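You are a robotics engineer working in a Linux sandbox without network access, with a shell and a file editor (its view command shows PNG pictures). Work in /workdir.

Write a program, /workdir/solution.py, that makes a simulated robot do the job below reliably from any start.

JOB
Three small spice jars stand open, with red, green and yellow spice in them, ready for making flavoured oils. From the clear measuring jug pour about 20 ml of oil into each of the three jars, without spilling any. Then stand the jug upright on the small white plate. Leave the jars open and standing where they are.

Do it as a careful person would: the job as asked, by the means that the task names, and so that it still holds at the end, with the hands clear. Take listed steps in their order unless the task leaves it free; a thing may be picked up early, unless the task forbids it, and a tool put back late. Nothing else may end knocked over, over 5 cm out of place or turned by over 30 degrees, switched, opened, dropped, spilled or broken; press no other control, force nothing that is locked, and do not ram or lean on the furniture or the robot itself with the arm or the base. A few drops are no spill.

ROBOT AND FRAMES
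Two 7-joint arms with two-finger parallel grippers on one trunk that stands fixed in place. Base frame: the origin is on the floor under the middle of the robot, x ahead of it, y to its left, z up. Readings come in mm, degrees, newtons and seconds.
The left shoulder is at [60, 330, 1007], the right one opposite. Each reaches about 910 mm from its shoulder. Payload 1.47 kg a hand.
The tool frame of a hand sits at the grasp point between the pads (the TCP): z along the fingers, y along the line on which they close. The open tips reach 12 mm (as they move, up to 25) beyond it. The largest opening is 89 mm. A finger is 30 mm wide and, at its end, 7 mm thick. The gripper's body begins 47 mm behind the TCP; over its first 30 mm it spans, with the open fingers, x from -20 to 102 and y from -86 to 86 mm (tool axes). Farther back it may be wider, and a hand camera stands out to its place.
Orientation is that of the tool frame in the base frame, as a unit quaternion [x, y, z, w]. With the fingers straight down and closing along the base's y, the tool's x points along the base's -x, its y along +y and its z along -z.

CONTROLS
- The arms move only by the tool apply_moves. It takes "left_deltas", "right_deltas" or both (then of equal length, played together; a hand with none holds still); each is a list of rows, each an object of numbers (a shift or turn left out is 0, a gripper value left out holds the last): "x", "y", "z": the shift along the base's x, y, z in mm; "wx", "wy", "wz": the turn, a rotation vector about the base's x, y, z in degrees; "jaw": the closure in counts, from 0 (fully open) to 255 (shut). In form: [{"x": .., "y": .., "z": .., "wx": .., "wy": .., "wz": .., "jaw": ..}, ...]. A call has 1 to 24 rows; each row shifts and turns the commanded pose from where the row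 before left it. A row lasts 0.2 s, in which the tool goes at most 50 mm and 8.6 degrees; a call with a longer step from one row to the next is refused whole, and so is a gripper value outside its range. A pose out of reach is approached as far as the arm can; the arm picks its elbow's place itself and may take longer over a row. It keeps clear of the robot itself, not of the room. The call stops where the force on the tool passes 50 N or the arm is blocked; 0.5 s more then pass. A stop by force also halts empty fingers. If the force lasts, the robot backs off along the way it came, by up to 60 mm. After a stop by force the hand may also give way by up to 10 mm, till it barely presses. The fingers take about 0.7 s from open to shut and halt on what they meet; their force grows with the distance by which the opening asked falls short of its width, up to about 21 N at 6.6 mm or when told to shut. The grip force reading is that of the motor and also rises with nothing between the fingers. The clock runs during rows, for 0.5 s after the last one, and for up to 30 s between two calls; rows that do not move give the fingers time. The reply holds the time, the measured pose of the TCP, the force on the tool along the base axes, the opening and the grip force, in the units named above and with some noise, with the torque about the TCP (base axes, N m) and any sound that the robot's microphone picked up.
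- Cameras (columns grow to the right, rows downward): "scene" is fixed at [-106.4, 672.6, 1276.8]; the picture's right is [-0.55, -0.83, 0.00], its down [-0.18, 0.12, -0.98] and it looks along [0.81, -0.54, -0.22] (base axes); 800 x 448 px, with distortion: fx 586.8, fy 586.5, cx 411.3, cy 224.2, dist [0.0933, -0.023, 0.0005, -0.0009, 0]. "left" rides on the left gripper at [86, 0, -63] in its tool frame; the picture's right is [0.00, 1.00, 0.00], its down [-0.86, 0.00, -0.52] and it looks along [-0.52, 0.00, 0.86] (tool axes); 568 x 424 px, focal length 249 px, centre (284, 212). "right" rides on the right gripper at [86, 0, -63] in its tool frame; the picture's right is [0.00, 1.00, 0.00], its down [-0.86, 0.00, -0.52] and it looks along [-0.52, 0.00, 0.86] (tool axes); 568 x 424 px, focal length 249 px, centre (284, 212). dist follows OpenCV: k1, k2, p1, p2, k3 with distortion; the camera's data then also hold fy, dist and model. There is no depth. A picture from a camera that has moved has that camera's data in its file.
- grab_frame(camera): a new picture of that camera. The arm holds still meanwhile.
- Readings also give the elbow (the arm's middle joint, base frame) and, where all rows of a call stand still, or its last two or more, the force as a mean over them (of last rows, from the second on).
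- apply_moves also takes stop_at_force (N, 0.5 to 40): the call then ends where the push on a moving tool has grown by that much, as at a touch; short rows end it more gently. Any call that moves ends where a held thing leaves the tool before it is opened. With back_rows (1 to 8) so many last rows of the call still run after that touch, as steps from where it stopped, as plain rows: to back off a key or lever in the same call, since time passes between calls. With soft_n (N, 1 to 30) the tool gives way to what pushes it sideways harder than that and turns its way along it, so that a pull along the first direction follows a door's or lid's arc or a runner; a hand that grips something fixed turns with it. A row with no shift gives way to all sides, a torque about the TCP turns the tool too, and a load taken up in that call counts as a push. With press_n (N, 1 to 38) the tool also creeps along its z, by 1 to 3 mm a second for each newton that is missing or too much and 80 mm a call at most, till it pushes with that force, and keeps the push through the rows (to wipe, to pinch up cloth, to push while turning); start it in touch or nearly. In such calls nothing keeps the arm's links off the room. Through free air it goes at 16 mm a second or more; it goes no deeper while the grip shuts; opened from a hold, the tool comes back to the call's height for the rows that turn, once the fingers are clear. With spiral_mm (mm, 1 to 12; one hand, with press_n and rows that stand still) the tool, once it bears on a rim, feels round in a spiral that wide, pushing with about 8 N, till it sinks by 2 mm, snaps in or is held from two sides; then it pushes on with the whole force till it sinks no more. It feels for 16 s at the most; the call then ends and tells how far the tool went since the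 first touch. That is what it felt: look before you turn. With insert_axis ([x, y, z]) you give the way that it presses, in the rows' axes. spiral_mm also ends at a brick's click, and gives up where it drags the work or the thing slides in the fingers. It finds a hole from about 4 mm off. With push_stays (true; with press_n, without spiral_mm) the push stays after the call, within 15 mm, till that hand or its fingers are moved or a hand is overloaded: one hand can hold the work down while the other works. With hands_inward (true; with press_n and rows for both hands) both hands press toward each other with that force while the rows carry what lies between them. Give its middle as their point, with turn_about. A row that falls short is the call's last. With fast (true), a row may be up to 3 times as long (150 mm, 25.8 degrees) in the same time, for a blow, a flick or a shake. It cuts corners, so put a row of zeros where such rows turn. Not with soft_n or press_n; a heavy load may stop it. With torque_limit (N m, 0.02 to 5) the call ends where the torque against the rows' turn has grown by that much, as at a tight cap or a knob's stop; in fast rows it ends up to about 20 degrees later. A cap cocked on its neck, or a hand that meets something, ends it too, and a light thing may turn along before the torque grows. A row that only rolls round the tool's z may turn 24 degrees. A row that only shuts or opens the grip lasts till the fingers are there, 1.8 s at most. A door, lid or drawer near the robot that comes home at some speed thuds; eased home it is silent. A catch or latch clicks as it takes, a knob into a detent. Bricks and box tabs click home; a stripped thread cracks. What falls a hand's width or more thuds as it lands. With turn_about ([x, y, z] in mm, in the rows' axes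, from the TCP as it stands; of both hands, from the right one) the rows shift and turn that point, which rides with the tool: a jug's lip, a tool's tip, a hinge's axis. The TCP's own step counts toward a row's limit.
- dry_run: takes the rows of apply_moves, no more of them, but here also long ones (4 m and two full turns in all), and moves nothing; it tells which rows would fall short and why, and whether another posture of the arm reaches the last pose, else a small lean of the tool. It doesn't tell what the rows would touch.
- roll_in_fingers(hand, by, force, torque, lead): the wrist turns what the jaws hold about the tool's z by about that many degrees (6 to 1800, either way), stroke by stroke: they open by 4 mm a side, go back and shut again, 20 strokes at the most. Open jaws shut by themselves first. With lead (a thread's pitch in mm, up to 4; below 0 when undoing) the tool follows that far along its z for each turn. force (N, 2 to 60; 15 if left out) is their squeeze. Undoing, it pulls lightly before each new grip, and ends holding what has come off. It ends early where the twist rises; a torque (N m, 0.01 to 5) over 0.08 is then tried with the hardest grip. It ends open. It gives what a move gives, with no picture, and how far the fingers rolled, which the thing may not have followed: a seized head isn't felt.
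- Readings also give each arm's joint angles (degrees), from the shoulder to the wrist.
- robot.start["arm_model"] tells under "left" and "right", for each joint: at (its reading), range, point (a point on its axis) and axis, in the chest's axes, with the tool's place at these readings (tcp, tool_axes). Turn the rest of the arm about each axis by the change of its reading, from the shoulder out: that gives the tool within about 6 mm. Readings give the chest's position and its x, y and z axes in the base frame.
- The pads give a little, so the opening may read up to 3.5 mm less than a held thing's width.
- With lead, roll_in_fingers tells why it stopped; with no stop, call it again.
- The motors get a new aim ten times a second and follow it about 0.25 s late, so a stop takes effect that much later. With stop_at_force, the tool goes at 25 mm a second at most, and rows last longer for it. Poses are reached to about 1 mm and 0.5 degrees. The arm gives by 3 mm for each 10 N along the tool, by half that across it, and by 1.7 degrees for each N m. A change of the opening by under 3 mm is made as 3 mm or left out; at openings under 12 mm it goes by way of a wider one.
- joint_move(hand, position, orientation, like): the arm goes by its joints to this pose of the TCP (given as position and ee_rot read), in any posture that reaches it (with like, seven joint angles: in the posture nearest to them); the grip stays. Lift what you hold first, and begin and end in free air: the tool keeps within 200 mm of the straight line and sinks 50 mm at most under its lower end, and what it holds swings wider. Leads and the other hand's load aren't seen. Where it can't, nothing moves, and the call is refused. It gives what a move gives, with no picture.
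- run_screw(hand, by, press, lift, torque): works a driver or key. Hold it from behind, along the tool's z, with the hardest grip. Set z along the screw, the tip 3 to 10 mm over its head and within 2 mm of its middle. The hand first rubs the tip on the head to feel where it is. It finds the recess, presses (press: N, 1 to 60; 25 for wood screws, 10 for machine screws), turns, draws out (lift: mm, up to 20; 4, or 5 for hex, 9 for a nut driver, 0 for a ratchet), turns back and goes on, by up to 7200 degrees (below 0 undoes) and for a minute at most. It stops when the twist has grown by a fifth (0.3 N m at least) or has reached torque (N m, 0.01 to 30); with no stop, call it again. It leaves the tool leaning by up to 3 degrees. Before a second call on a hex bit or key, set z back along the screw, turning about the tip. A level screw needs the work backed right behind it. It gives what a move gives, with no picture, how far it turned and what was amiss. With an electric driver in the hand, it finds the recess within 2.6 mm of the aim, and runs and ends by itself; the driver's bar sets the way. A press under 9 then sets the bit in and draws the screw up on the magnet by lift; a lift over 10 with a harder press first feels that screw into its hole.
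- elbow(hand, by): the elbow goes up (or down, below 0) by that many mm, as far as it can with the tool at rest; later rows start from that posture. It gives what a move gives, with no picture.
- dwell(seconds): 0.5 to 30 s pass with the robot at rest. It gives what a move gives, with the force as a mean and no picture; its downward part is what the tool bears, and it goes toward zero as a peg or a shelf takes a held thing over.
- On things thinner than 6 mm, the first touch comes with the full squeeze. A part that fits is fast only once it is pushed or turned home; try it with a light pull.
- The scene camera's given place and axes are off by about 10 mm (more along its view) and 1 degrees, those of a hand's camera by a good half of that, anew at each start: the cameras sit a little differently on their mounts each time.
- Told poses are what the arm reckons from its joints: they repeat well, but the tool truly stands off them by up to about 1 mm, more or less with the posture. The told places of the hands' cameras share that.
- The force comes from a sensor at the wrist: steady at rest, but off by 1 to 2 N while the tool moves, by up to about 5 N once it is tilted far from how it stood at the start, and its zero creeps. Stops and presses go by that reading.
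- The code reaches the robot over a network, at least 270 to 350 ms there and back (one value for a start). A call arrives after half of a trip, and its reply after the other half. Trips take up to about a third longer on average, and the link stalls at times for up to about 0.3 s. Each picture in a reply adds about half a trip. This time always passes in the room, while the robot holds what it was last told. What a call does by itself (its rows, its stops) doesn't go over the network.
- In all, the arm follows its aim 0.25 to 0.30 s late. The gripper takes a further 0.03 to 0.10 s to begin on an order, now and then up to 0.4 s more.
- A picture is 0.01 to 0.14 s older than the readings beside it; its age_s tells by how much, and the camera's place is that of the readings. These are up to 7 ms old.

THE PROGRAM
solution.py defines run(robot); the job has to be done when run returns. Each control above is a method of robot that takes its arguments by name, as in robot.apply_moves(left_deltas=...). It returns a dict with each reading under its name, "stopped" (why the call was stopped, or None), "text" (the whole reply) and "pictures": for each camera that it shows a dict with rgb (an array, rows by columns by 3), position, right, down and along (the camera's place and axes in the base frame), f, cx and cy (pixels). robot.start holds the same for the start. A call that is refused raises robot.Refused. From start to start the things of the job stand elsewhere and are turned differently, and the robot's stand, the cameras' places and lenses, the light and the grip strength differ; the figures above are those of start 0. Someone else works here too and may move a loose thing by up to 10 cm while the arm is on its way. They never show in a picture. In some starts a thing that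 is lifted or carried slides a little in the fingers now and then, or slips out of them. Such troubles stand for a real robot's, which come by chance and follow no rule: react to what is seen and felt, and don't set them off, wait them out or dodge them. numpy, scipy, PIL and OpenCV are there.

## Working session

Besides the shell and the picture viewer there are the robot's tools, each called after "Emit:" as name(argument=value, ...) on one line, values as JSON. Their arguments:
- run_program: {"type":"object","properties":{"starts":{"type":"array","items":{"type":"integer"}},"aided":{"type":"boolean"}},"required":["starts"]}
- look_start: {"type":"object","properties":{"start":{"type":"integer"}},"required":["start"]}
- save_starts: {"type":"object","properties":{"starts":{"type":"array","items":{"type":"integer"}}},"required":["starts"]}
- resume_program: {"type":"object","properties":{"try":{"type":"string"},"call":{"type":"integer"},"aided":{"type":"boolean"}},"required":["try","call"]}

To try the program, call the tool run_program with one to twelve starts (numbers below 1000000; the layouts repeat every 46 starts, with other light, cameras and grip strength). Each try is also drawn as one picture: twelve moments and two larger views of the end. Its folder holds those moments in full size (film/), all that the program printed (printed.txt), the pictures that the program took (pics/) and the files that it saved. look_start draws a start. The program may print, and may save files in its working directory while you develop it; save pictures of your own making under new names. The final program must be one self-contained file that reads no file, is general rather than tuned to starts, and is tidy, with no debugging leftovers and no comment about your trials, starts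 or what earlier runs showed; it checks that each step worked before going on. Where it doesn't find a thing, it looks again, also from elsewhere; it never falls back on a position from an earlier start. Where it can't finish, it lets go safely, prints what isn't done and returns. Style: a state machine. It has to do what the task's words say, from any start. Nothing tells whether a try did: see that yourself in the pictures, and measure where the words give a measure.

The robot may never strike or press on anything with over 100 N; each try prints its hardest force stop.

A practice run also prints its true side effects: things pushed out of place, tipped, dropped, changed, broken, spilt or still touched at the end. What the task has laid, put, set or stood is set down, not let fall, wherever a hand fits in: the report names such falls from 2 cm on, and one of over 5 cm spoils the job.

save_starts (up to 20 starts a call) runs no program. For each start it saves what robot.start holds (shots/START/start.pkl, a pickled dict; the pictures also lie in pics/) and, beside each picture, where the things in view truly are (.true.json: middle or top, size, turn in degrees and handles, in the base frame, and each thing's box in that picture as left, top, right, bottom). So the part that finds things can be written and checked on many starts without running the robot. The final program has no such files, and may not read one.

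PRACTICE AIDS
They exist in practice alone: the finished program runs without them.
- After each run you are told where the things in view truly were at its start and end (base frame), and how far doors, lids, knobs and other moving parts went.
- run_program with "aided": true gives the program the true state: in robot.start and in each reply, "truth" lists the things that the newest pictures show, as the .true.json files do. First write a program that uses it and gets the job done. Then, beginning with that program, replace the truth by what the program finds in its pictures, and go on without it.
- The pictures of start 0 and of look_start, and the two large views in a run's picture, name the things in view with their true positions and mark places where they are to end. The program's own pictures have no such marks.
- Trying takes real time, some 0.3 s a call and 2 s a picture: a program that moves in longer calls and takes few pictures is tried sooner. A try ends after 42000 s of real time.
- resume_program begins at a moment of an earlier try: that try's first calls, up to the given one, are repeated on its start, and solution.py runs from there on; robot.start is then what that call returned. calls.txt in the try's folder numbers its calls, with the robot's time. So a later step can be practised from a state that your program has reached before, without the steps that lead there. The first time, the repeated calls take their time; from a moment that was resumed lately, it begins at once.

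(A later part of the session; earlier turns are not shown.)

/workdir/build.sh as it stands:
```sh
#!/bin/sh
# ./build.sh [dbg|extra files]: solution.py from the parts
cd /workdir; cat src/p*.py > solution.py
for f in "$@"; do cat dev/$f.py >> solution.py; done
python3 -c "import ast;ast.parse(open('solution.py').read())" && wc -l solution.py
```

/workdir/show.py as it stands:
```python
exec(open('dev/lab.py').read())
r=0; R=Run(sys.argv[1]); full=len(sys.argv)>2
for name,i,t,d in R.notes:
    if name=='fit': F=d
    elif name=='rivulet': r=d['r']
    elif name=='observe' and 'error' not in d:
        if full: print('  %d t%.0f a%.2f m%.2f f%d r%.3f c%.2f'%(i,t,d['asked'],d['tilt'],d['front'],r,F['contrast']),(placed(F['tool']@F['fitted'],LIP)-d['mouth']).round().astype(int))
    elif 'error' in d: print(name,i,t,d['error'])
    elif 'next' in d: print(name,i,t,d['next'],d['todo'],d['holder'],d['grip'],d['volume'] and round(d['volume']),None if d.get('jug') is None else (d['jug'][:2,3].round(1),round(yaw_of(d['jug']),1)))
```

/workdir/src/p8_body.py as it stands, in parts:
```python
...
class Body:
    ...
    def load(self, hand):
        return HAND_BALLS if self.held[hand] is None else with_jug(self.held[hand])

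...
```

Emit:
run_program(starts=[30,33,35,37,38,39,40,41,42,43,3,2], aided=true)

```text
start 30: the program ran to its end; ended at 241 s after 110 calls; force stops 0; side effects: none; picture: runs/035_start30/film.png
truly, at the start (base frame, mm): measuring jug middle [455.0, 358.0, 982.0], turned 151.0 degrees; spice jar middle [451.0, 98.0, 960.0], turned -126.0 degrees; spice jar middle [590.0, -39.0, 960.0], turned -10.0 degrees; spice jar middle [386.0, -9.0, 960.0], turned -150.0 degrees; side plate middle [812.0, 273.0, 920.0], turned 138.0 degrees; lid middle [420.0, -350.0, 919.0], turned -90.0 degrees
truly, at the end (base frame, mm): measuring jug middle [798.0, 283.0, 989.0], turned 149.0 degrees; spice jar middle [451.0, 98.0, 960.0], turned -126.0 degrees; spice jar middle [590.0, -39.0, 960.0], turned -10.0 degrees; spice jar middle [386.0, -9.0, 960.0], turned -150.0 degrees; side plate middle [812.0, 273.0, 920.0], turned 138.0 degrees; lid middle [420.0, -410.0, 919.0], turned -90.0 degrees; lid middle [420.0, -350.0, 919.0], turned -90.0 degrees; lid middle [480.0, -380.0, 919.0], turned -90.0 degrees
truly, parts that move: clean steel grinder jar hub turns from 0 (shut) to 360 (open) degrees: 0 at the start, 0 to 0 on the way, 0 at the end; top back counter drawer slides from 0 (shut) to 475 (open) mm: 0 at the start, 0 to 0 on the way, 0 at the end; second back counter drawer slides from 0 (shut) to 475 (open) mm: 0 at the start, 0 to 0 on the way, 0 at the end; tap spout turns from 0 (shut) to 60 (open) degrees: 0 at the start, 0 to 0 on the way, 0 at the end; tap lever turns from 0 (shut) to 40 (open) degrees: 0 at the start, 0 to 0 on the way, 0 at the end
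FAKE ('jug', 'grasp', 25.0, -20.0)
GRASP: the jug is not where it was
poured about 20 ml into the red jar
poured about 20 ml into the green jar
poured about 20 ml into the yellow jar
the jug stands on the plate
calls 111 t 240.5 cpu 34 left ml 110

start 33: the program ran to its end; ended at 291 s after 129 calls; force stops 0; side effects: none; picture: runs/035_start33/film.png
truly, at the start (base frame, mm): measuring jug middle [455.0, 87.0, 982.0], turned -40.0 degrees; spice jar middle [537.0, -94.0, 960.0], turned -53.0 degrees; spice jar middle [428.0, -91.0, 960.0], turned 35.0 degrees; spice jar middle [510.0, -221.0, 960.0], turned -101.0 degrees; side plate middle [811.0, 308.0, 920.0], turned 18.0 degrees; lid middle [470.0, -350.0, 919.0], turned -90.0 degrees
truly, at the end (base frame, mm): measuring jug middle [812.0, 317.0, 989.0], turned 56.0 degrees; spice jar middle [537.0, -94.0, 960.0], turned -53.0 degrees; spice jar middle [428.0, -91.0, 960.0], turned 35.0 degrees; spice jar middle [510.0, -221.0, 960.0], turned -101.0 degrees; side plate middle [811.0, 308.0, 920.0], turned 18.0 degrees; lid middle [470.0, -410.0, 919.0], turned -90.0 degrees; lid middle [470.0, -350.0, 919.0], turned -90.0 degrees; lid middle [530.0, -380.0, 919.0], turned -90.0 degrees
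truly, parts that move: clean steel grinder jar hub turns from 0 (shut) to 360 (open) degrees: 0 at the start, 0 to 0 on the way, 0 at the end; top back counter drawer slides from 0 (shut) to 475 (open) mm: 0 at the start, 0 to 0 on the way, 0 at the end; tap lever turns from 0 (shut) to 40 (open) degrees: 0 at the start, 0 to 0 on the way, 0 at the end; second back counter drawer slides from 0 (shut) to 475 (open) mm: 0 at the start, 0 to 0 on the way, 0 at the end
FAKE ('jug', 'find_jug', -60.0, 70.0)
poured about 20 ml into the green jar
poured about 20 ml into the red jar
poured about 20 ml into the yellow jar
the jug stands on the plate
calls 130 t 290.7 cpu 36 left ml 110

start 35: the program ran to its end; ended at 592 s after 261 calls; force stops 0; side effects: none; picture: runs/035_start35/film.png
truly, at the start (base frame, mm): measuring jug middle [459.0, 233.0, 982.0], turned 82.0 degrees; spice jar middle [602.0, 62.0, 960.0], turned -93.0 degrees; spice jar middle [690.0, 48.0, 960.0], turned 153.0 degrees; spice jar middle [656.0, -32.0, 960.0], turned -110.0 degrees; side plate middle [739.0, 274.0, 920.0], turned -119.0 degrees; lid middle [470.0, -350.0, 919.0], turned -90.0 degrees; lid middle [470.0, -410.0, 919.0], turned -90.0 degrees; lid middle [530.0, -380.0, 919.0], turned -90.0 degrees; clean steel grinder jar middle [686.0, -401.0, 969.0], turned -110.0 degrees
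truly, at the end (base frame, mm): measuring jug middle [727.0, 286.0, 989.0], turned 151.0 degrees; spice jar middle [602.0, 62.0, 960.0], turned -93.0 degrees; spice jar middle [690.0, 48.0, 960.0], turned 153.0 degrees; spice jar middle [656.0, -32.0, 960.0], turned -110.0 degrees; side plate middle [739.0, 274.0, 920.0], turned -119.0 degrees; lid middle [470.0, -410.0, 919.0], turned -90.0 degrees; lid middle [470.0, -350.0, 919.0], turned -90.0 degrees; lid middle [530.0, -380.0, 919.0], turned -90.0 degrees
truly, parts that move: clean steel grinder jar hub turns from 0 (shut) to 360 (open) degrees: 0 at the start, 0 to 0 on the way, 0 at the end; top back counter drawer slides from 0 (shut) to 475 (open) mm: 0 at the start, 0 to 0 on the way, 0 at the end; second back counter drawer slides from 0 (shut) to 475 (open) mm: 0 at the start, 0 to 0 on the way, 0 at the end
FAKE ('0', 'approach', 60.0, -60.0)
WATCH: the red jar is not where it was
poured about 20 ml into the green jar
poured about 20 ml into the red jar
poured about 20 ml into the yellow jar
the jug stands on the plate
calls 262 t 591.5 cpu 63 left ml 90

start 37: the program ran to its end; ended at 257 s after 113 calls; force stops 0; side effects: none; picture: runs/035_start37/film.png
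truly, at the start (base frame, mm): measuring jug middle [487.0, 203.0, 982.0], turned -167.0 degrees; spice jar middle [411.0, -62.0, 960.0], turned 72.0 degrees; spice jar middle [710.0, -155.0, 960.0], turned 88.0 degrees; spice jar middle [687.0, 9.0, 960.0], turned -148.0 degrees; side plate middle [704.0, 215.0, 920.0], turned -93.0 degrees
truly, at the end (base frame, mm): measuring jug middle [693.0, 224.0, 989.0], turned 151.0 degrees; spice jar middle [411.0, -62.0, 960.0], turned 72.0 degrees; spice jar middle [710.0, -155.0, 960.0], turned 88.0 degrees; spice jar middle [687.0, 9.0, 960.0], turned -148.0 degrees; side plate middle [704.0, 215.0, 920.0], turned -93.0 degrees; lid middle [470.0, -460.0, 919.0], turned -90.0 degrees; lid middle [470.0, -400.0, 919.0], turned -90.0 degrees; lid middle [530.0, -430.0, 919.0], turned -90.0 degrees
truly, parts that move: clean steel grinder jar hub turns from 0 (shut) to 360 (open) degrees: 0 at the start, 0 to 0 on the way, 0 at the end
poured about 20 ml into the red jar
poured about 20 ml into the yellow jar
poured about 20 ml into the green jar
FAKE ('plate', 'place', -50.0, 60.0)
PLACE: the plate is not where it was
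the jug stands on the plate
calls 114 t 257.1 cpu 31 left ml 110

start 38: the program ran to its end; ended at 303 s after 139 calls; force stops 0; side effects: none; picture: runs/035_start38/film.png
truly, at the start (base frame, mm): measuring jug middle [548.0, 285.0, 982.0], turned 100.0 degrees; spice jar middle [429.0, 309.0, 960.0], turned 25.0 degrees; spice jar middle [684.0, 91.0, 960.0], turned -15.0 degrees; spice jar middle [472.0, 75.0, 960.0], turned 93.0 degrees; side plate middle [768.0, 298.0, 920.0], turned -90.0 degrees
truly, at the end (base frame, mm): measuring jug middle [757.0, 309.0, 989.0], turned 135.0 degrees; spice jar middle [429.0, 309.0, 960.0], turned 25.0 degrees; spice jar middle [684.0, 91.0, 960.0], turned -15.0 degrees; spice jar middle [472.0, 75.0, 960.0], turned 93.0 degrees; side plate middle [768.0, 298.0, 920.0], turned -90.0 degrees; lid middle [470.0, -460.0, 919.0], turned -90.0 degrees; lid middle [470.0, -400.0, 919.0], turned -90.0 degrees; lid middle [530.0, -430.0, 919.0], turned -90.0 degrees
truly, parts that move: clean steel grinder jar hub turns from 0 (shut) to 360 (open) degrees: 0 at the start, 0 to 0 on the way, 0 at the end; tap spout turns from 0 (shut) to 60 (open) degrees: 0 at the start, 0 to 0 on the way, 0 at the end; tap lever turns from 0 (shut) to 40 (open) degrees: 0 at the start, 0 to 0 on the way, 0 at the end
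FAKE ('jug', 'grasp', -10.0, 80.0)
GRASP: the jug is not where it was
poured about 20 ml into the yellow jar
poured about 20 ml into the red jar
poured about 20 ml into the green jar
the jug stands on the plate
calls 140 t 302.7 cpu 37 left ml 110

start 39: the program ran to its end; ended at 337 s after 146 calls; force stops 0; side effects: none; picture: runs/035_start39/film.png
truly, at the start (base frame, mm): measuring jug middle [482.0, 150.0, 982.0], turned -70.0 degrees; spice jar middle [638.0, 67.0, 960.0], turned 80.0 degrees; spice jar middle [428.0, 10.0, 960.0], turned 10.0 degrees; spice jar middle [436.0, -342.0, 960.0], turned 110.0 degrees; side plate middle [704.0, 224.0, 920.0], turned 175.0 degrees
truly, at the end (base frame, mm): measuring jug middle [694.0, 236.0, 989.0], turned 136.0 degrees; spice jar middle [638.0, 67.0, 960.0], turned 80.0 degrees; spice jar middle [428.0, 10.0, 960.0], turned 10.0 degrees; spice jar middle [436.0, -342.0, 960.0], turned 110.0 degrees; side plate middle [704.0, 224.0, 920.0], turned 175.0 degrees; lid middle [470.0, -450.0, 919.0], turned -90.0 degrees; lid middle [470.0, -510.0, 919.0], turned -90.0 degrees; lid middle [530.0, -480.0, 919.0], turned -90.0 degrees
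truly, parts that move: clean steel grinder jar hub turns from 0 (shut) to 360 (open) degrees: 0 at the start, 0 to 0 on the way, 0 at the end; tap spout turns from 0 (shut) to 60 (open) degrees: 0 at the start, 0 to 0 on the way, 0 at the end; tap lever turns from 0 (shut) to 40 (open) degrees: 0 at the start, 0 to 0 on the way, 0 at the end; top back counter drawer slides from 0 (shut) to 475 (open) mm: 0 at the start, 0 to 0 on the way, 0 at the end
FAKE ('0', 'approach', -18.0, 12.0)
WATCH: the green jar is not where it was
poured about 20 ml into the green jar
poured about 20 ml into the yellow jar
poured about 20 ml into the red jar
the jug stands on the plate
calls 147 t 336.4 cpu 42 left ml 110

start 40: the program ran to its end; ended at 254 s after 111 calls; force stops 0; side effects: none; picture: runs/035_start40/film.png
truly, at the start (base frame, mm): measuring jug middle [452.0, 254.0, 982.0], turned -31.0 degrees; spice jar middle [653.0, 151.0, 960.0], turned 111.0 degrees; spice jar middle [559.0, -145.0, 960.0], turned 171.0 degrees; spice jar middle [601.0, -325.0, 960.0], turned -128.0 degrees; side plate middle [815.0, 300.0, 920.0], turned 177.0 degrees; lid middle [470.0, -400.0, 919.0], turned -90.0 degrees; lid middle [470.0, -460.0, 919.0], turned -90.0 degrees; lid middle [530.0, -430.0, 919.0], turned -90.0 degrees
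truly, at the end (base frame, mm): measuring jug middle [804.0, 312.0, 989.0], turned 136.0 degrees; spice jar middle [653.0, 151.0, 960.0], turned 111.0 degrees; spice jar middle [559.0, -145.0, 960.0], turned 171.0 degrees; spice jar middle [601.0, -325.0, 960.0], turned -128.0 degrees; side plate middle [815.0, 300.0, 920.0], turned 177.0 degrees; lid middle [470.0, -460.0, 919.0], turned -90.0 degrees; lid middle [470.0, -400.0, 919.0], turned -90.0 degrees; lid middle [530.0, -430.0, 919.0], turned -90.0 degrees
truly, parts that move: clean steel grinder jar hub turns from 0 (shut) to 360 (open) degrees: 0 at the start, 0 to 0 on the way, 0 at the end; tap spout turns from 0 (shut) to 60 (open) degrees: 0 at the start, 0 to 0 on the way, 0 at the end; tap lever turns from 0 (shut) to 40 (open) degrees: 0 at the start, 0 to 0 on the way, 0 at the end
poured about 20 ml into the green jar
poured about 20 ml into the red jar
poured about 20 ml into the yellow jar
FAKE ('plate', 'place', -25.0, -15.0)
PLACE: the plate is not where it was
the jug stands on the plate
calls 112 t 254.3 cpu 32 left ml 110

start 41: the program ran to its end; ended at 256 s after 111 calls; force stops 0; side effects: none; picture: runs/035_start41/film.png
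truly, at the start (base frame, mm): measuring jug middle [605.0, 382.0, 982.0], turned 99.0 degrees; spice jar middle [551.0, 93.0, 960.0], turned 23.0 degrees; spice jar middle [441.0, -143.0, 960.0], turned 24.0 degrees; spice jar middle [730.0, -106.0, 960.0], turned -38.0 degrees; side plate middle [817.0, 333.0, 920.0], turned 85.0 degrees
truly, at the end (base frame, mm): measuring jug middle [812.0, 350.0, 989.0], turned 138.0 degrees; spice jar middle [551.0, 93.0, 960.0], turned 23.0 degrees; spice jar middle [441.0, -143.0, 960.0], turned 24.0 degrees; spice jar middle [730.0, -106.0, 960.0], turned -38.0 degrees; side plate middle [817.0, 333.0, 920.0], turned 85.0 degrees; lid middle [470.0, -410.0, 919.0], turned -90.0 degrees; lid middle [470.0, -350.0, 919.0], turned -90.0 degrees; lid middle [530.0, -380.0, 919.0], turned -90.0 degrees
truly, parts that move: clean steel grinder jar hub turns from 0 (shut) to 360 (open) degrees: 0 at the start, 0 to 0 on the way, 0 at the end; tap spout turns from 0 (shut) to 60 (open) degrees: 0 at the start, 0 to 0 on the way, 0 at the end; tap lever turns from 0 (shut) to 40 (open) degrees: 0 at the start, 0 to 0 on the way, 0 at the end; top back counter drawer slides from 0 (shut) to 475 (open) mm: 0 at the start, 0 to 0 on the way, 0 at the end
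FAKE ('1', 'approach', -70.0, 50.0)
poured about 20 ml into the red jar
WATCH: the green jar is not where it was
poured about 20 ml into the green jar
poured about 20 ml into the yellow jar
the jug stands on the plate
calls 112 t 255.6 cpu 37 left ml 110

start 42: the program ran to its end; ended at 234 s after 109 calls; force stops 0; side effects: none; picture: runs/035_start42/film.png
truly, at the start (base frame, mm): measuring jug middle [620.0, 336.0, 982.0], turned -165.0 degrees; spice jar middle [582.0, -22.0, 960.0], turned 61.0 degrees; spice jar middle [621.0, -274.0, 960.0], turned 157.0 degrees; spice jar middle [487.0, -18.0, 960.0], turned 155.0 degrees; side plate middle [706.0, 127.0, 920.0], turned -90.0 degrees; lid middle [470.0, -400.0, 919.0], turned -90.0 degrees
truly, at the end (base frame, mm): measuring jug middle [700.0, 143.0, 989.0], turned 134.0 degrees; spice jar middle [582.0, -22.0, 960.0], turned 61.0 degrees; spice jar middle [621.0, -274.0, 960.0], turned 157.0 degrees; spice jar middle [487.0, -18.0, 960.0], turned 155.0 degrees; side plate middle [706.0, 127.0, 920.0], turned -90.0 degrees; lid middle [470.0, -460.0, 919.0], turned -90.0 degrees; lid middle [470.0, -400.0, 919.0], turned -90.0 degrees; lid middle [530.0, -430.0, 919.0], turned -90.0 degrees
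truly, parts that move: clean steel grinder jar hub turns from 0 (shut) to 360 (open) degrees: 0 at the start, 0 to 0 on the way, 0 at the end
FAKE ('jug', 'grasp', -14.0, 8.0)
GRASP: the jug is not where it was
poured about 20 ml into the yellow jar
poured about 20 ml into the green jar
poured about 20 ml into the red jar
the jug stands on the plate
calls 110 t 234.2 cpu 33 left ml 110

start 43: the program ran to its end; ended at 325 s after 146 calls; force stops 0; side effects: none; picture: runs/035_start43/film.png
truly, at the start (base frame, mm): measuring jug middle [484.0, 342.0, 982.0], turned 104.0 degrees; spice jar middle [602.0, -37.0, 960.0], turned 49.0 degrees; spice jar middle [407.0, 121.0, 960.0], turned 110.0 degrees; spice jar middle [624.0, -223.0, 960.0], turned 67.0 degrees; side plate middle [827.0, 288.0, 920.0], turned -20.0 degrees
truly, at the end (base frame, mm): measuring jug middle [814.0, 298.0, 989.0], turned 150.0 degrees; spice jar middle [602.0, -37.0, 960.0], turned 49.0 degrees; spice jar middle [407.0, 121.0, 960.0], turned 110.0 degrees; spice jar middle [624.0, -223.0, 960.0], turned 67.0 degrees; side plate middle [827.0, 288.0, 920.0], turned -20.0 degrees; lid middle [470.0, -410.0, 919.0], turned -90.0 degrees; lid middle [470.0, -350.0, 919.0], turned -90.0 degrees; lid middle [530.0, -380.0, 919.0], turned -90.0 degrees
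truly, parts that move: clean steel grinder jar hub turns from 0 (shut) to 360 (open) degrees: 0 at the start, 0 to 0 on the way, 0 at the end; top back counter drawer slides from 0 (shut) to 475 (open) mm: 0 at the start, 0 to 0 on the way, 0 at the end; tap spout turns from 0 (shut) to 60 (open) degrees: 0 at the start, 0 to 0 on the way, 0 at the end; second back counter drawer slides from 0 (shut) to 475 (open) mm: 0 at the start, 0 to 0 on the way, 0 at the end; tap lever turns from 0 (shut) to 40 (open) degrees: 0 at the start, 0 to 0 on the way, 0 at the end
FAKE ('0', 'pour', 20.0, 25.0)
POUR: the green jar is not where it was
poured about 20 ml into the green jar
poured about 20 ml into the red jar
poured about 20 ml into the yellow jar
the jug stands on the plate
calls 147 t 325.0 cpu 41 left ml 110

start 3: the program ran to its end; ended at 288 s after 123 calls; force stops 0; side effects: none; picture: runs/035_start3/film.png
truly, at the start (base frame, mm): measuring jug middle [462.0, 349.0, 982.0], turned -2.0 degrees; spice jar middle [766.0, 32.0, 960.0], turned 121.0 degrees; spice jar middle [495.0, 209.0, 960.0], turned -140.0 degrees; spice jar middle [678.0, -144.0, 960.0], turned -160.0 degrees; side plate middle [899.0, 370.0, 920.0], turned -150.0 degrees; lid middle [470.0, -350.0, 919.0], turned -90.0 degrees; lid middle [470.0, -410.0, 919.0], turned -90.0 degrees; lid middle [530.0, -380.0, 919.0], turned -90.0 degrees
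truly, at the end (base frame, mm): measuring jug middle [888.0, 381.0, 989.0], turned 135.0 degrees; spice jar middle [766.0, 32.0, 960.0], turned 121.0 degrees; spice jar middle [495.0, 209.0, 960.0], turned -140.0 degrees; spice jar middle [678.0, -144.0, 960.0], turned -160.0 degrees; side plate middle [899.0, 370.0, 920.0], turned -150.0 degrees; lid middle [470.0, -410.0, 919.0], turned -90.0 degrees; lid middle [470.0, -350.0, 919.0], turned -90.0 degrees; lid middle [530.0, -380.0, 919.0], turned -90.0 degrees
truly, parts that move: clean steel grinder jar hub turns from 0 (shut) to 360 (open) degrees: 0 at the start, 0 to 0 on the way, 0 at the end; tap spout turns from 0 (shut) to 60 (open) degrees: 0 at the start, 0 to 0 on the way, 0 at the end; tap lever turns from 0 (shut) to 40 (open) degrees: 0 at the start, 0 to 0 on the way, 0 at the end
FAKE ('plate', 'grasp', -90.0, -30.0)
FAKE ('jug', 'grasp', 60.0, 50.0)
GRASP: the jug is not where it was
poured about 20 ml into the green jar
poured about 20 ml into the red jar
poured about 20 ml into the yellow jar
PLACE: the plate is not where it was
the jug stands on the plate
calls 124 t 287.5 cpu 34 left ml 110

start 2: the program ran to its end; ended at 316 s after 147 calls; force stops 0; side effects: none; picture: runs/035_start2/film.png
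truly, at the start (base frame, mm): measuring jug middle [493.0, 220.0, 982.0], turned -71.0 degrees; spice jar middle [498.0, 77.0, 960.0], turned 179.0 degrees; spice jar middle [644.0, -173.0, 960.0], turned 46.0 degrees; spice jar middle [688.0, -57.0, 960.0], turned 122.0 degrees; side plate middle [729.0, 249.0, 920.0], turned -155.0 degrees; lid middle [420.0, -400.0, 919.0], turned -90.0 degrees; lid middle [420.0, -460.0, 919.0], turned -90.0 degrees; lid middle [480.0, -430.0, 919.0], turned -90.0 degrees
truly, at the end (base frame, mm): measuring jug middle [719.0, 248.0, 989.0], turned -149.0 degrees; spice jar middle [498.0, 77.0, 960.0], turned 179.0 degrees; spice jar middle [644.0, -173.0, 960.0], turned 46.0 degrees; spice jar middle [688.0, -57.0, 960.0], turned 122.0 degrees; side plate middle [729.0, 249.0, 920.0], turned -155.0 degrees; lid middle [420.0, -460.0, 919.0], turned -90.0 degrees; lid middle [420.0, -400.0, 919.0], turned -90.0 degrees; lid middle [480.0, -430.0, 919.0], turned -90.0 degrees
truly, parts that move: clean steel grinder jar hub turns from 0 (shut) to 360 (open) degrees: 0 at the start, 0 to 0 on the way, 0 at the end
FAKE ('2', 'grasp', 30.0, 90.0)
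GRASP: the yellow jar is not where it was
poured about 20 ml into the red jar
poured about 20 ml into the yellow jar
poured about 20 ml into the green jar
the jug stands on the plate
calls 148 t 316.0 cpu 41 left ml 110
```

```bash
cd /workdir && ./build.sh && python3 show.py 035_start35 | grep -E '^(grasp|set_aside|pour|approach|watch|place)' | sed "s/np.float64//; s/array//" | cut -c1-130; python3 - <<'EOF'
import pickle,glob
for d in sorted(glob.glob('/workdir/runs/03[45]_*')):
    c,n=pickle.load(open(d+'/rec.pkl','rb')); print(d[14:],sum(x[0]=='set_aside' for x in n),end='; ')
EOF
```

```text
1695 solution.py
grasp 46 101.4 CHOOSE ['red', 'green', 'yellow'] left 2 None None
set_aside 56 128.7 FIND_JUG ['red', 'green', 'yellow'] None 2 None (([500.3, 379.4]), (179.9))
grasp 74 158.7 CHOOSE ['red', 'green', 'yellow'] left 0 None None
approach 74 158.7 SET_ASIDE ['red', 'green', 'yellow'] left 0 None None
set_aside 84 187.2 FIND_JUG ['red', 'green', 'yellow'] None 0 None (([560.9, 320.2]), (150.2))
grasp 103 223.7 CHOOSE ['red', 'green', 'yellow'] right 0 None None
approach 104 228.5 WATCH ['green', 'red', 'yellow'] right 0 None None
watch 104 228.5 APPROACH ['green', 'red', 'yellow'] right 0 None None
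approach 105 230.7 WATCH ['green', 'red', 'yellow'] right 0 None None
watch 105 230.7 APPROACH ['green', 'red', 'yellow'] right 0 None None
approach 106 232.6 WATCH ['green', 'red', 'yellow'] right 0 None None
watch 106 232.6 APPROACH ['green', 'red', 'yellow'] right 0 None None
approach 107 234.5 WATCH ['green', 'red', 'yellow'] right 0 None None
watch 107 234.5 APPROACH ['green', 'red', 'yellow'] right 0 None None
approach 107 234.5 SET_ASIDE ['green', 'red', 'yellow'] right 0 None None
set_aside 117 260.8 FIND_JUG ['green', 'red', 'yellow'] None 0 None (([561.2, 320.6]), (150.2))
grasp 136 298.9 CHOOSE ['green', 'red', 'yellow'] left 0 None None
approach 137 302.3 WATCH ['green', 'red', 'yellow'] left 0 None None
watch 139 None Trouble('the red jar is not where it was')
approach 152 341.5 WATCH ['green', 'red', 'yellow'] left 0 None None
watch 157 351.8 POUR ['green', 'red', 'yellow'] left 0 None None
pour 161 360.7 CHOOSE ['red', 'yellow'] left 0 110 None
approach 163 370.9 WATCH ['red', 'yellow'] left 0 110 None
watch 168 382.3 POUR ['red', 'yellow'] left 0 110 None
pour 172 389.9 CHOOSE ['yellow'] left 0 110 None
set_aside 182 418.1 FIND_JUG ['yellow'] None 0 110 (([501.4, 379.5]), (179.9))
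grasp 201 456.5 CHOOSE ['yellow'] right 0 110 None
approach 203 464.2 WATCH ['yellow'] right 0 110 None
watch 208 473.8 POUR ['yellow'] right 0 110 None
pour 212 481.2 CHOOSE [] right 0 90 None
place 213 485.5 SET_ASIDE [] right 0 90 None
set_aside 223 511.4 FIND_JUG [] None 0 90 (([500. , 320.9]), (-150.1))
grasp 242 548.6 CHOOSE [] left 0 90 None
place 252 573.9 CHECK [] None 0 90 (([739.7, 275. ]), (150.2))
034_start14 2; 034_start18 1; 034_start19 1; 034_start20 0; 034_start21 1; 034_start22 0; 034_start24 2; 034_start25 1; 034_start26 2; 034_start27 1; 034_start32 0; 034_start5 2; 035_start2 1; 035_start3 0; 035_start30 0; 035_start33 1; 035_start35 5; 035_start37 0; 035_start38 1; 035_start39 1; 035_start40 0; 035_start41 0; 035_start42 0; 035_start43 1; 
```

View /workdir/runs/034_start18/film.png

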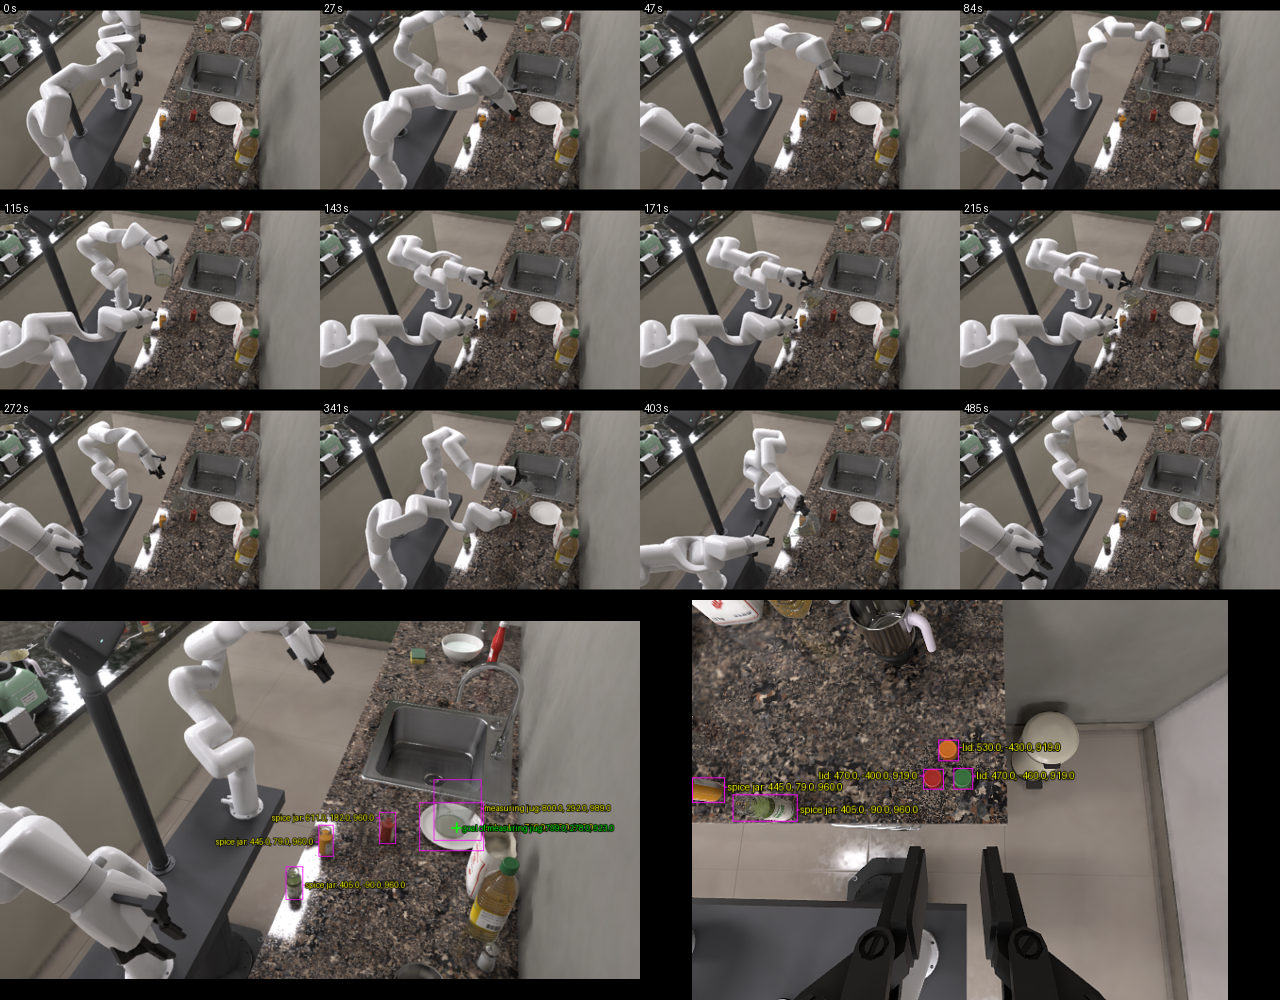

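```bash
cd /workdir && ls && wc -l src/*.py && cat build.sh && cat src/p0_head.py src/p1_shapes.py
```

```text
aim.py
bak
bench.py
build.sh
c0.npy
c7.npy
calls.py
dev
fb.py
inhand.py
keep
lip.py
mkflow.py
mkflow2.py
mkmiss.py
mkmove.py
mock.py
mocks.sh
mont.py
obs.py
pics
pours.py
runs
shots
show.py
solution.py
src
start0
summ.py
t1.py
t10.py
t11.py
t12.py
t13.py
t14.py
t15.py
t16.py
t17.py
t18.py
t19.py
t2.py
t20.py
t21.py
t22.py
t23.py
t24.py
t25.py
t26.py
t27.py
t28.py
t29.py
t3.py
t30.py
t31.py
t32.py
t33.py
t34.py
t35.py
t36.py
t37.py
t38.py
t39.py
t4.py
t40.py
t41.py
t42.py
t43.py
t44.py
t45.py
t46.py
t47.py
t48.py
t5.py
t6.py
t7.py
t8.py
t9.py
v
   75 src/p0_head.py
   99 src/p1_shapes.py
  198 src/p2_arm.py
  127 src/p3_views.py
  158 src/p4_find.py
  137 src/p5_counter.py
  216 src/p6_plan.py
   85 src/p7_watch.py
  237 src/p8_body.py
  363 src/p9_job.py
 1695 total
#!/bin/sh
# ./build.sh [dbg|extra files]: solution.py from the parts
cd /workdir; cat src/p*.py > solution.py
for f in "$@"; do cat dev/$f.py >> solution.py; done
python3 -c "import ast;ast.parse(open('solution.py').read())" && wc -l solution.py
"""Pour 20 ml of oil from the measuring jug into each spice jar, then stand the jug on the plate.

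One hand holds the jug by its handle while the other hand's camera watches the spout. The tilt at
which the oil starts to run tells how much is in the jug, and the jug's shape tells how much
further it has to tilt to give one dose. Lengths are in mm and poses are 4 x 4 matrices.
"""
from collections import namedtuple
from dataclasses import dataclass
from enum import Enum
from itertools import product

import cv2
import numpy as np
from numpy.linalg import inv, norm
from scipy import ndimage
from scipy.optimize import brentq, least_squares, minimize
from scipy.spatial.distance import cdist
from scipy.spatial.transform import Rotation


# ---------------------------------------------------------------------------------- geometry

def unit(v):
    v = np.asarray(v, float)
    return v / norm(v, axis=-1, keepdims=True)


def pose(position=(0, 0, 0), axes=np.eye(3)):
    result = np.eye(4)
    result[:3, :3], result[:3, 3] = axes, position
    return result


def shift(x=0.0, y=0.0, z=0.0):
    return pose((x, y, z))


def turn(x=0.0, y=0.0, z=0.0):
    """The turn by a rotation vector in degrees."""
    return pose(axes=Rotation.from_rotvec([x, y, z], degrees=True).as_matrix())


def placed(frame, points):
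    return np.asarray(points, float) @ frame[:3, :3].T + frame[:3, 3]


def step_between(a, b):
    """The shift and the rotation vector (degrees) from pose a to pose b, along the base's axes."""
    spin = Rotation.from_matrix(b[:3, :3] @ a[:3, :3].T).as_rotvec(degrees=True)
    return b[:3, 3] - a[:3, 3], spin


def ring(radius, z, count):
    angle = np.arange(count) * 2 * np.pi / count
    return np.c_[radius * np.cos(angle), radius * np.sin(angle), np.full(count, float(z))]


def box(xs, ys, zs):
    return np.array([[x, y, z] for x in xs for y in ys for z in zs], float)


def tilt_of(frame):
    return np.degrees(np.arccos(np.clip(frame[..., 2, 2], -1, 1)))


def yaw_of(frame):
    """The heading of a frame that may be tilted about its own y."""
    return np.degrees(np.arctan2(-frame[..., 0, 1], frame[..., 1, 1]))


def gap_between(balls, others):
    """The least gap between two lists of balls (x, y, z, radius)."""
    return (cdist(balls[:, :3], others[:, :3]) - balls[:, 3:] - others[:, 3]).min(initial=np.inf)


# ------------------------------------------------------------------------ shapes of the things

HANDS = ("left", "right")
OTHER = {"left": "right", "right": "left"}
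CAMERA = shift(86, 0, -63) @ turn(y=-31.16) @ turn(z=90)  # axes: right, down, along
JAW_NARROW, JAW_WIDE, JAW_SHUT = 175, 130, 255

# Balls (x, y, z, radius) round the hand, in the tool frame.
HAND_BALLS = np.array([
    [0, 0, 8, 24], [0, 0, -20, 30], [0, 45, -48, 22], [0, -45, -48, 22], [0, 22, -72, 36],
    [0, -22, -72, 36], [0, 15, -115, 42], [0, -15, -115, 42], [0, 0, -155, 45], [0, 0, -200, 45],
    [0, 0, -250, 50], [91, 0, -79, 24], [55, 0, -105, 18], [-42, 0, -95, 26]], float)


def looking(eye, target, heading):
    """The tool pose whose camera looks from eye at target, the picture's top toward heading."""
    along = unit(np.subtract(target, eye))
    right = unit(np.cross(along, heading))
    return pose(eye, np.c_[right, np.cross(along, right), along]) @ inv(CAMERA)



WORK_AREA = (200, -700), (1120, 680)  # what the arms can reach, as corners in x and y
USUAL_COUNTER_HEIGHT, TALLEST_THING, TAP_HEIGHT = 900.0, 290, 380

Spice = namedtuple("Spice", "hue hue_spread saturation height")
SPICES = {"red": Spice(2, 12, 0.55, 70), "green": Spice(92, 22, 0.35, 66.5),
          "yellow": Spice(37, 7, 0.6, 70)}
JAR_RADIUS, JAR_HEIGHT, LABEL_HEIGHT = 21.5, 100.0, 48.0
PLATE_RADIUS, PLATE_HEIGHT, PLATE_FLOOR = 99.0, 20.0, 7.0
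PLATE = [ring(PLATE_RADIUS, PLATE_HEIGHT - 1, 40)]

# The jug's frame: z up its axis from the middle of its base, x toward the handle.
JUG_BODY = np.r_[ring(51, 0, 36), ring(59.8, 145, 48)]
JUG_SPOUT = np.r_[box([-71], (-5, 5), [145]), box([-55], (-24, 24), [145]), [[-58, 0, 120]]]
JUG_HANDLE = [box((59, 98), (-10, 10), (128, 139)), box((90, 102), (-10, 10), (28, 132))]
JUG = [JUG_BODY, JUG_SPOUT] + JUG_HANDLE
POOLS = [np.r_[ring(49, 3, 30), ring(50, depth, 30)] for depth in range(5, 33, 3)]
LIP, WEIR, WALL_SLOPE = np.array([-71.0, 0, 145]), np.array([-55.9, 0, 120]), 0.055
JUG_BALLS = np.concatenate([ring(43 + 0.058 * z, z, 8) for z in (9, 52, 94, 136)]
                           + [[[0, 0, 12], [-60, 0, 135], [96, 0, 40], [96, 0, 127]]])
JUG_BALLS = np.c_[JUG_BALLS, np.full(len(JUG_BALLS), 14)]

# Weights for the logarithms of red, green and blue. Oil is greenish and so, faintly, is the jug,
# while the stone's pattern nearly cancels.
TINT = np.float32([-0.6, 1, -0.4])
OIL_TINTS = 0.015, 0.045, 0.09, 0.13  # oil lies between the middle two


@dataclass(eq=False)
class Grip:
    tool: np.ndarray  # the tool in the standing jug's frame
    held: np.ndarray  # the lifted jug, which sags, in the tool's frame


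# The handle is taken from either side, with one finger inside it. The rim is taken from above,
# only to bring the handle within reach.
BAR = shift(96.5, 0, 88)
HANDLE_GRIPS = [Grip(BAR @ tool, inv(tool) @ turn(y=-1.9) @ inv(BAR))
                for tool in (turn(z=side) @ turn(y=-115) @ shift(z=-16) for side in (90, -90))]
RIM_GRIPS = [Grip(tool, inv(tool))
             for tool in (turn(z=side) @ shift(58, 0, 137) @ turn(y=183) @ turn(z=roll)
                          for side in (90, -90) for roll in (90, -90))]
GRIPS = HANDLE_GRIPS + RIM_GRIPS


def slide_between(a, b):
    """How far the jug's lip or base lies apart in two poses."""
    return norm(placed(a, [LIP, [0, 0, 0]]) - placed(b, [LIP, [0, 0, 0]]), axis=1).max()


DOSE = 20.0  # ml
POUR_TILTS = 0, 20, 40, 52, 58, 62, 70, 79
LIP_HEIGHTS = 185, 160, 105, 50, 25, 12, 12, 12  # over the jar's mouth, at these tilts


def inner_radius(z):
    return 49.3 + WALL_SLOPE * z


def oil_volume(tilt, front=WEIR[2]):
    """The ml in the tilted jug when the oil has crept up the wall to that height."""
    z = np.arange(2.75, LIP[2], 0.5)
    radius = inner_radius(z)
    surface = (front - z) / np.tan(np.radians(tilt)) - inner_radius(front)
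    angle = np.arccos(np.clip(-surface / radius, -1, 1))
    return (radius ** 2 * (angle - np.sin(2 * angle) / 2)).sum() * 0.5 / 1000


def brim_tilt(volume):
    """The tilt at which that much oil is just about to run."""
    return brentq(lambda tilt: oil_volume(tilt) - np.clip(volume, 1, 600), 20, 89)


def pouring(mouth, heading, tilt):
    """The pose of the jug with its lip over a jar's mouth and its handle toward the heading."""
    lip = mouth + [0, 0, np.interp(tilt, POUR_TILTS, LIP_HEIGHTS)]
    return shift(*lip) @ turn(z=heading) @ turn(y=-tilt) @ shift(*-LIP)
```

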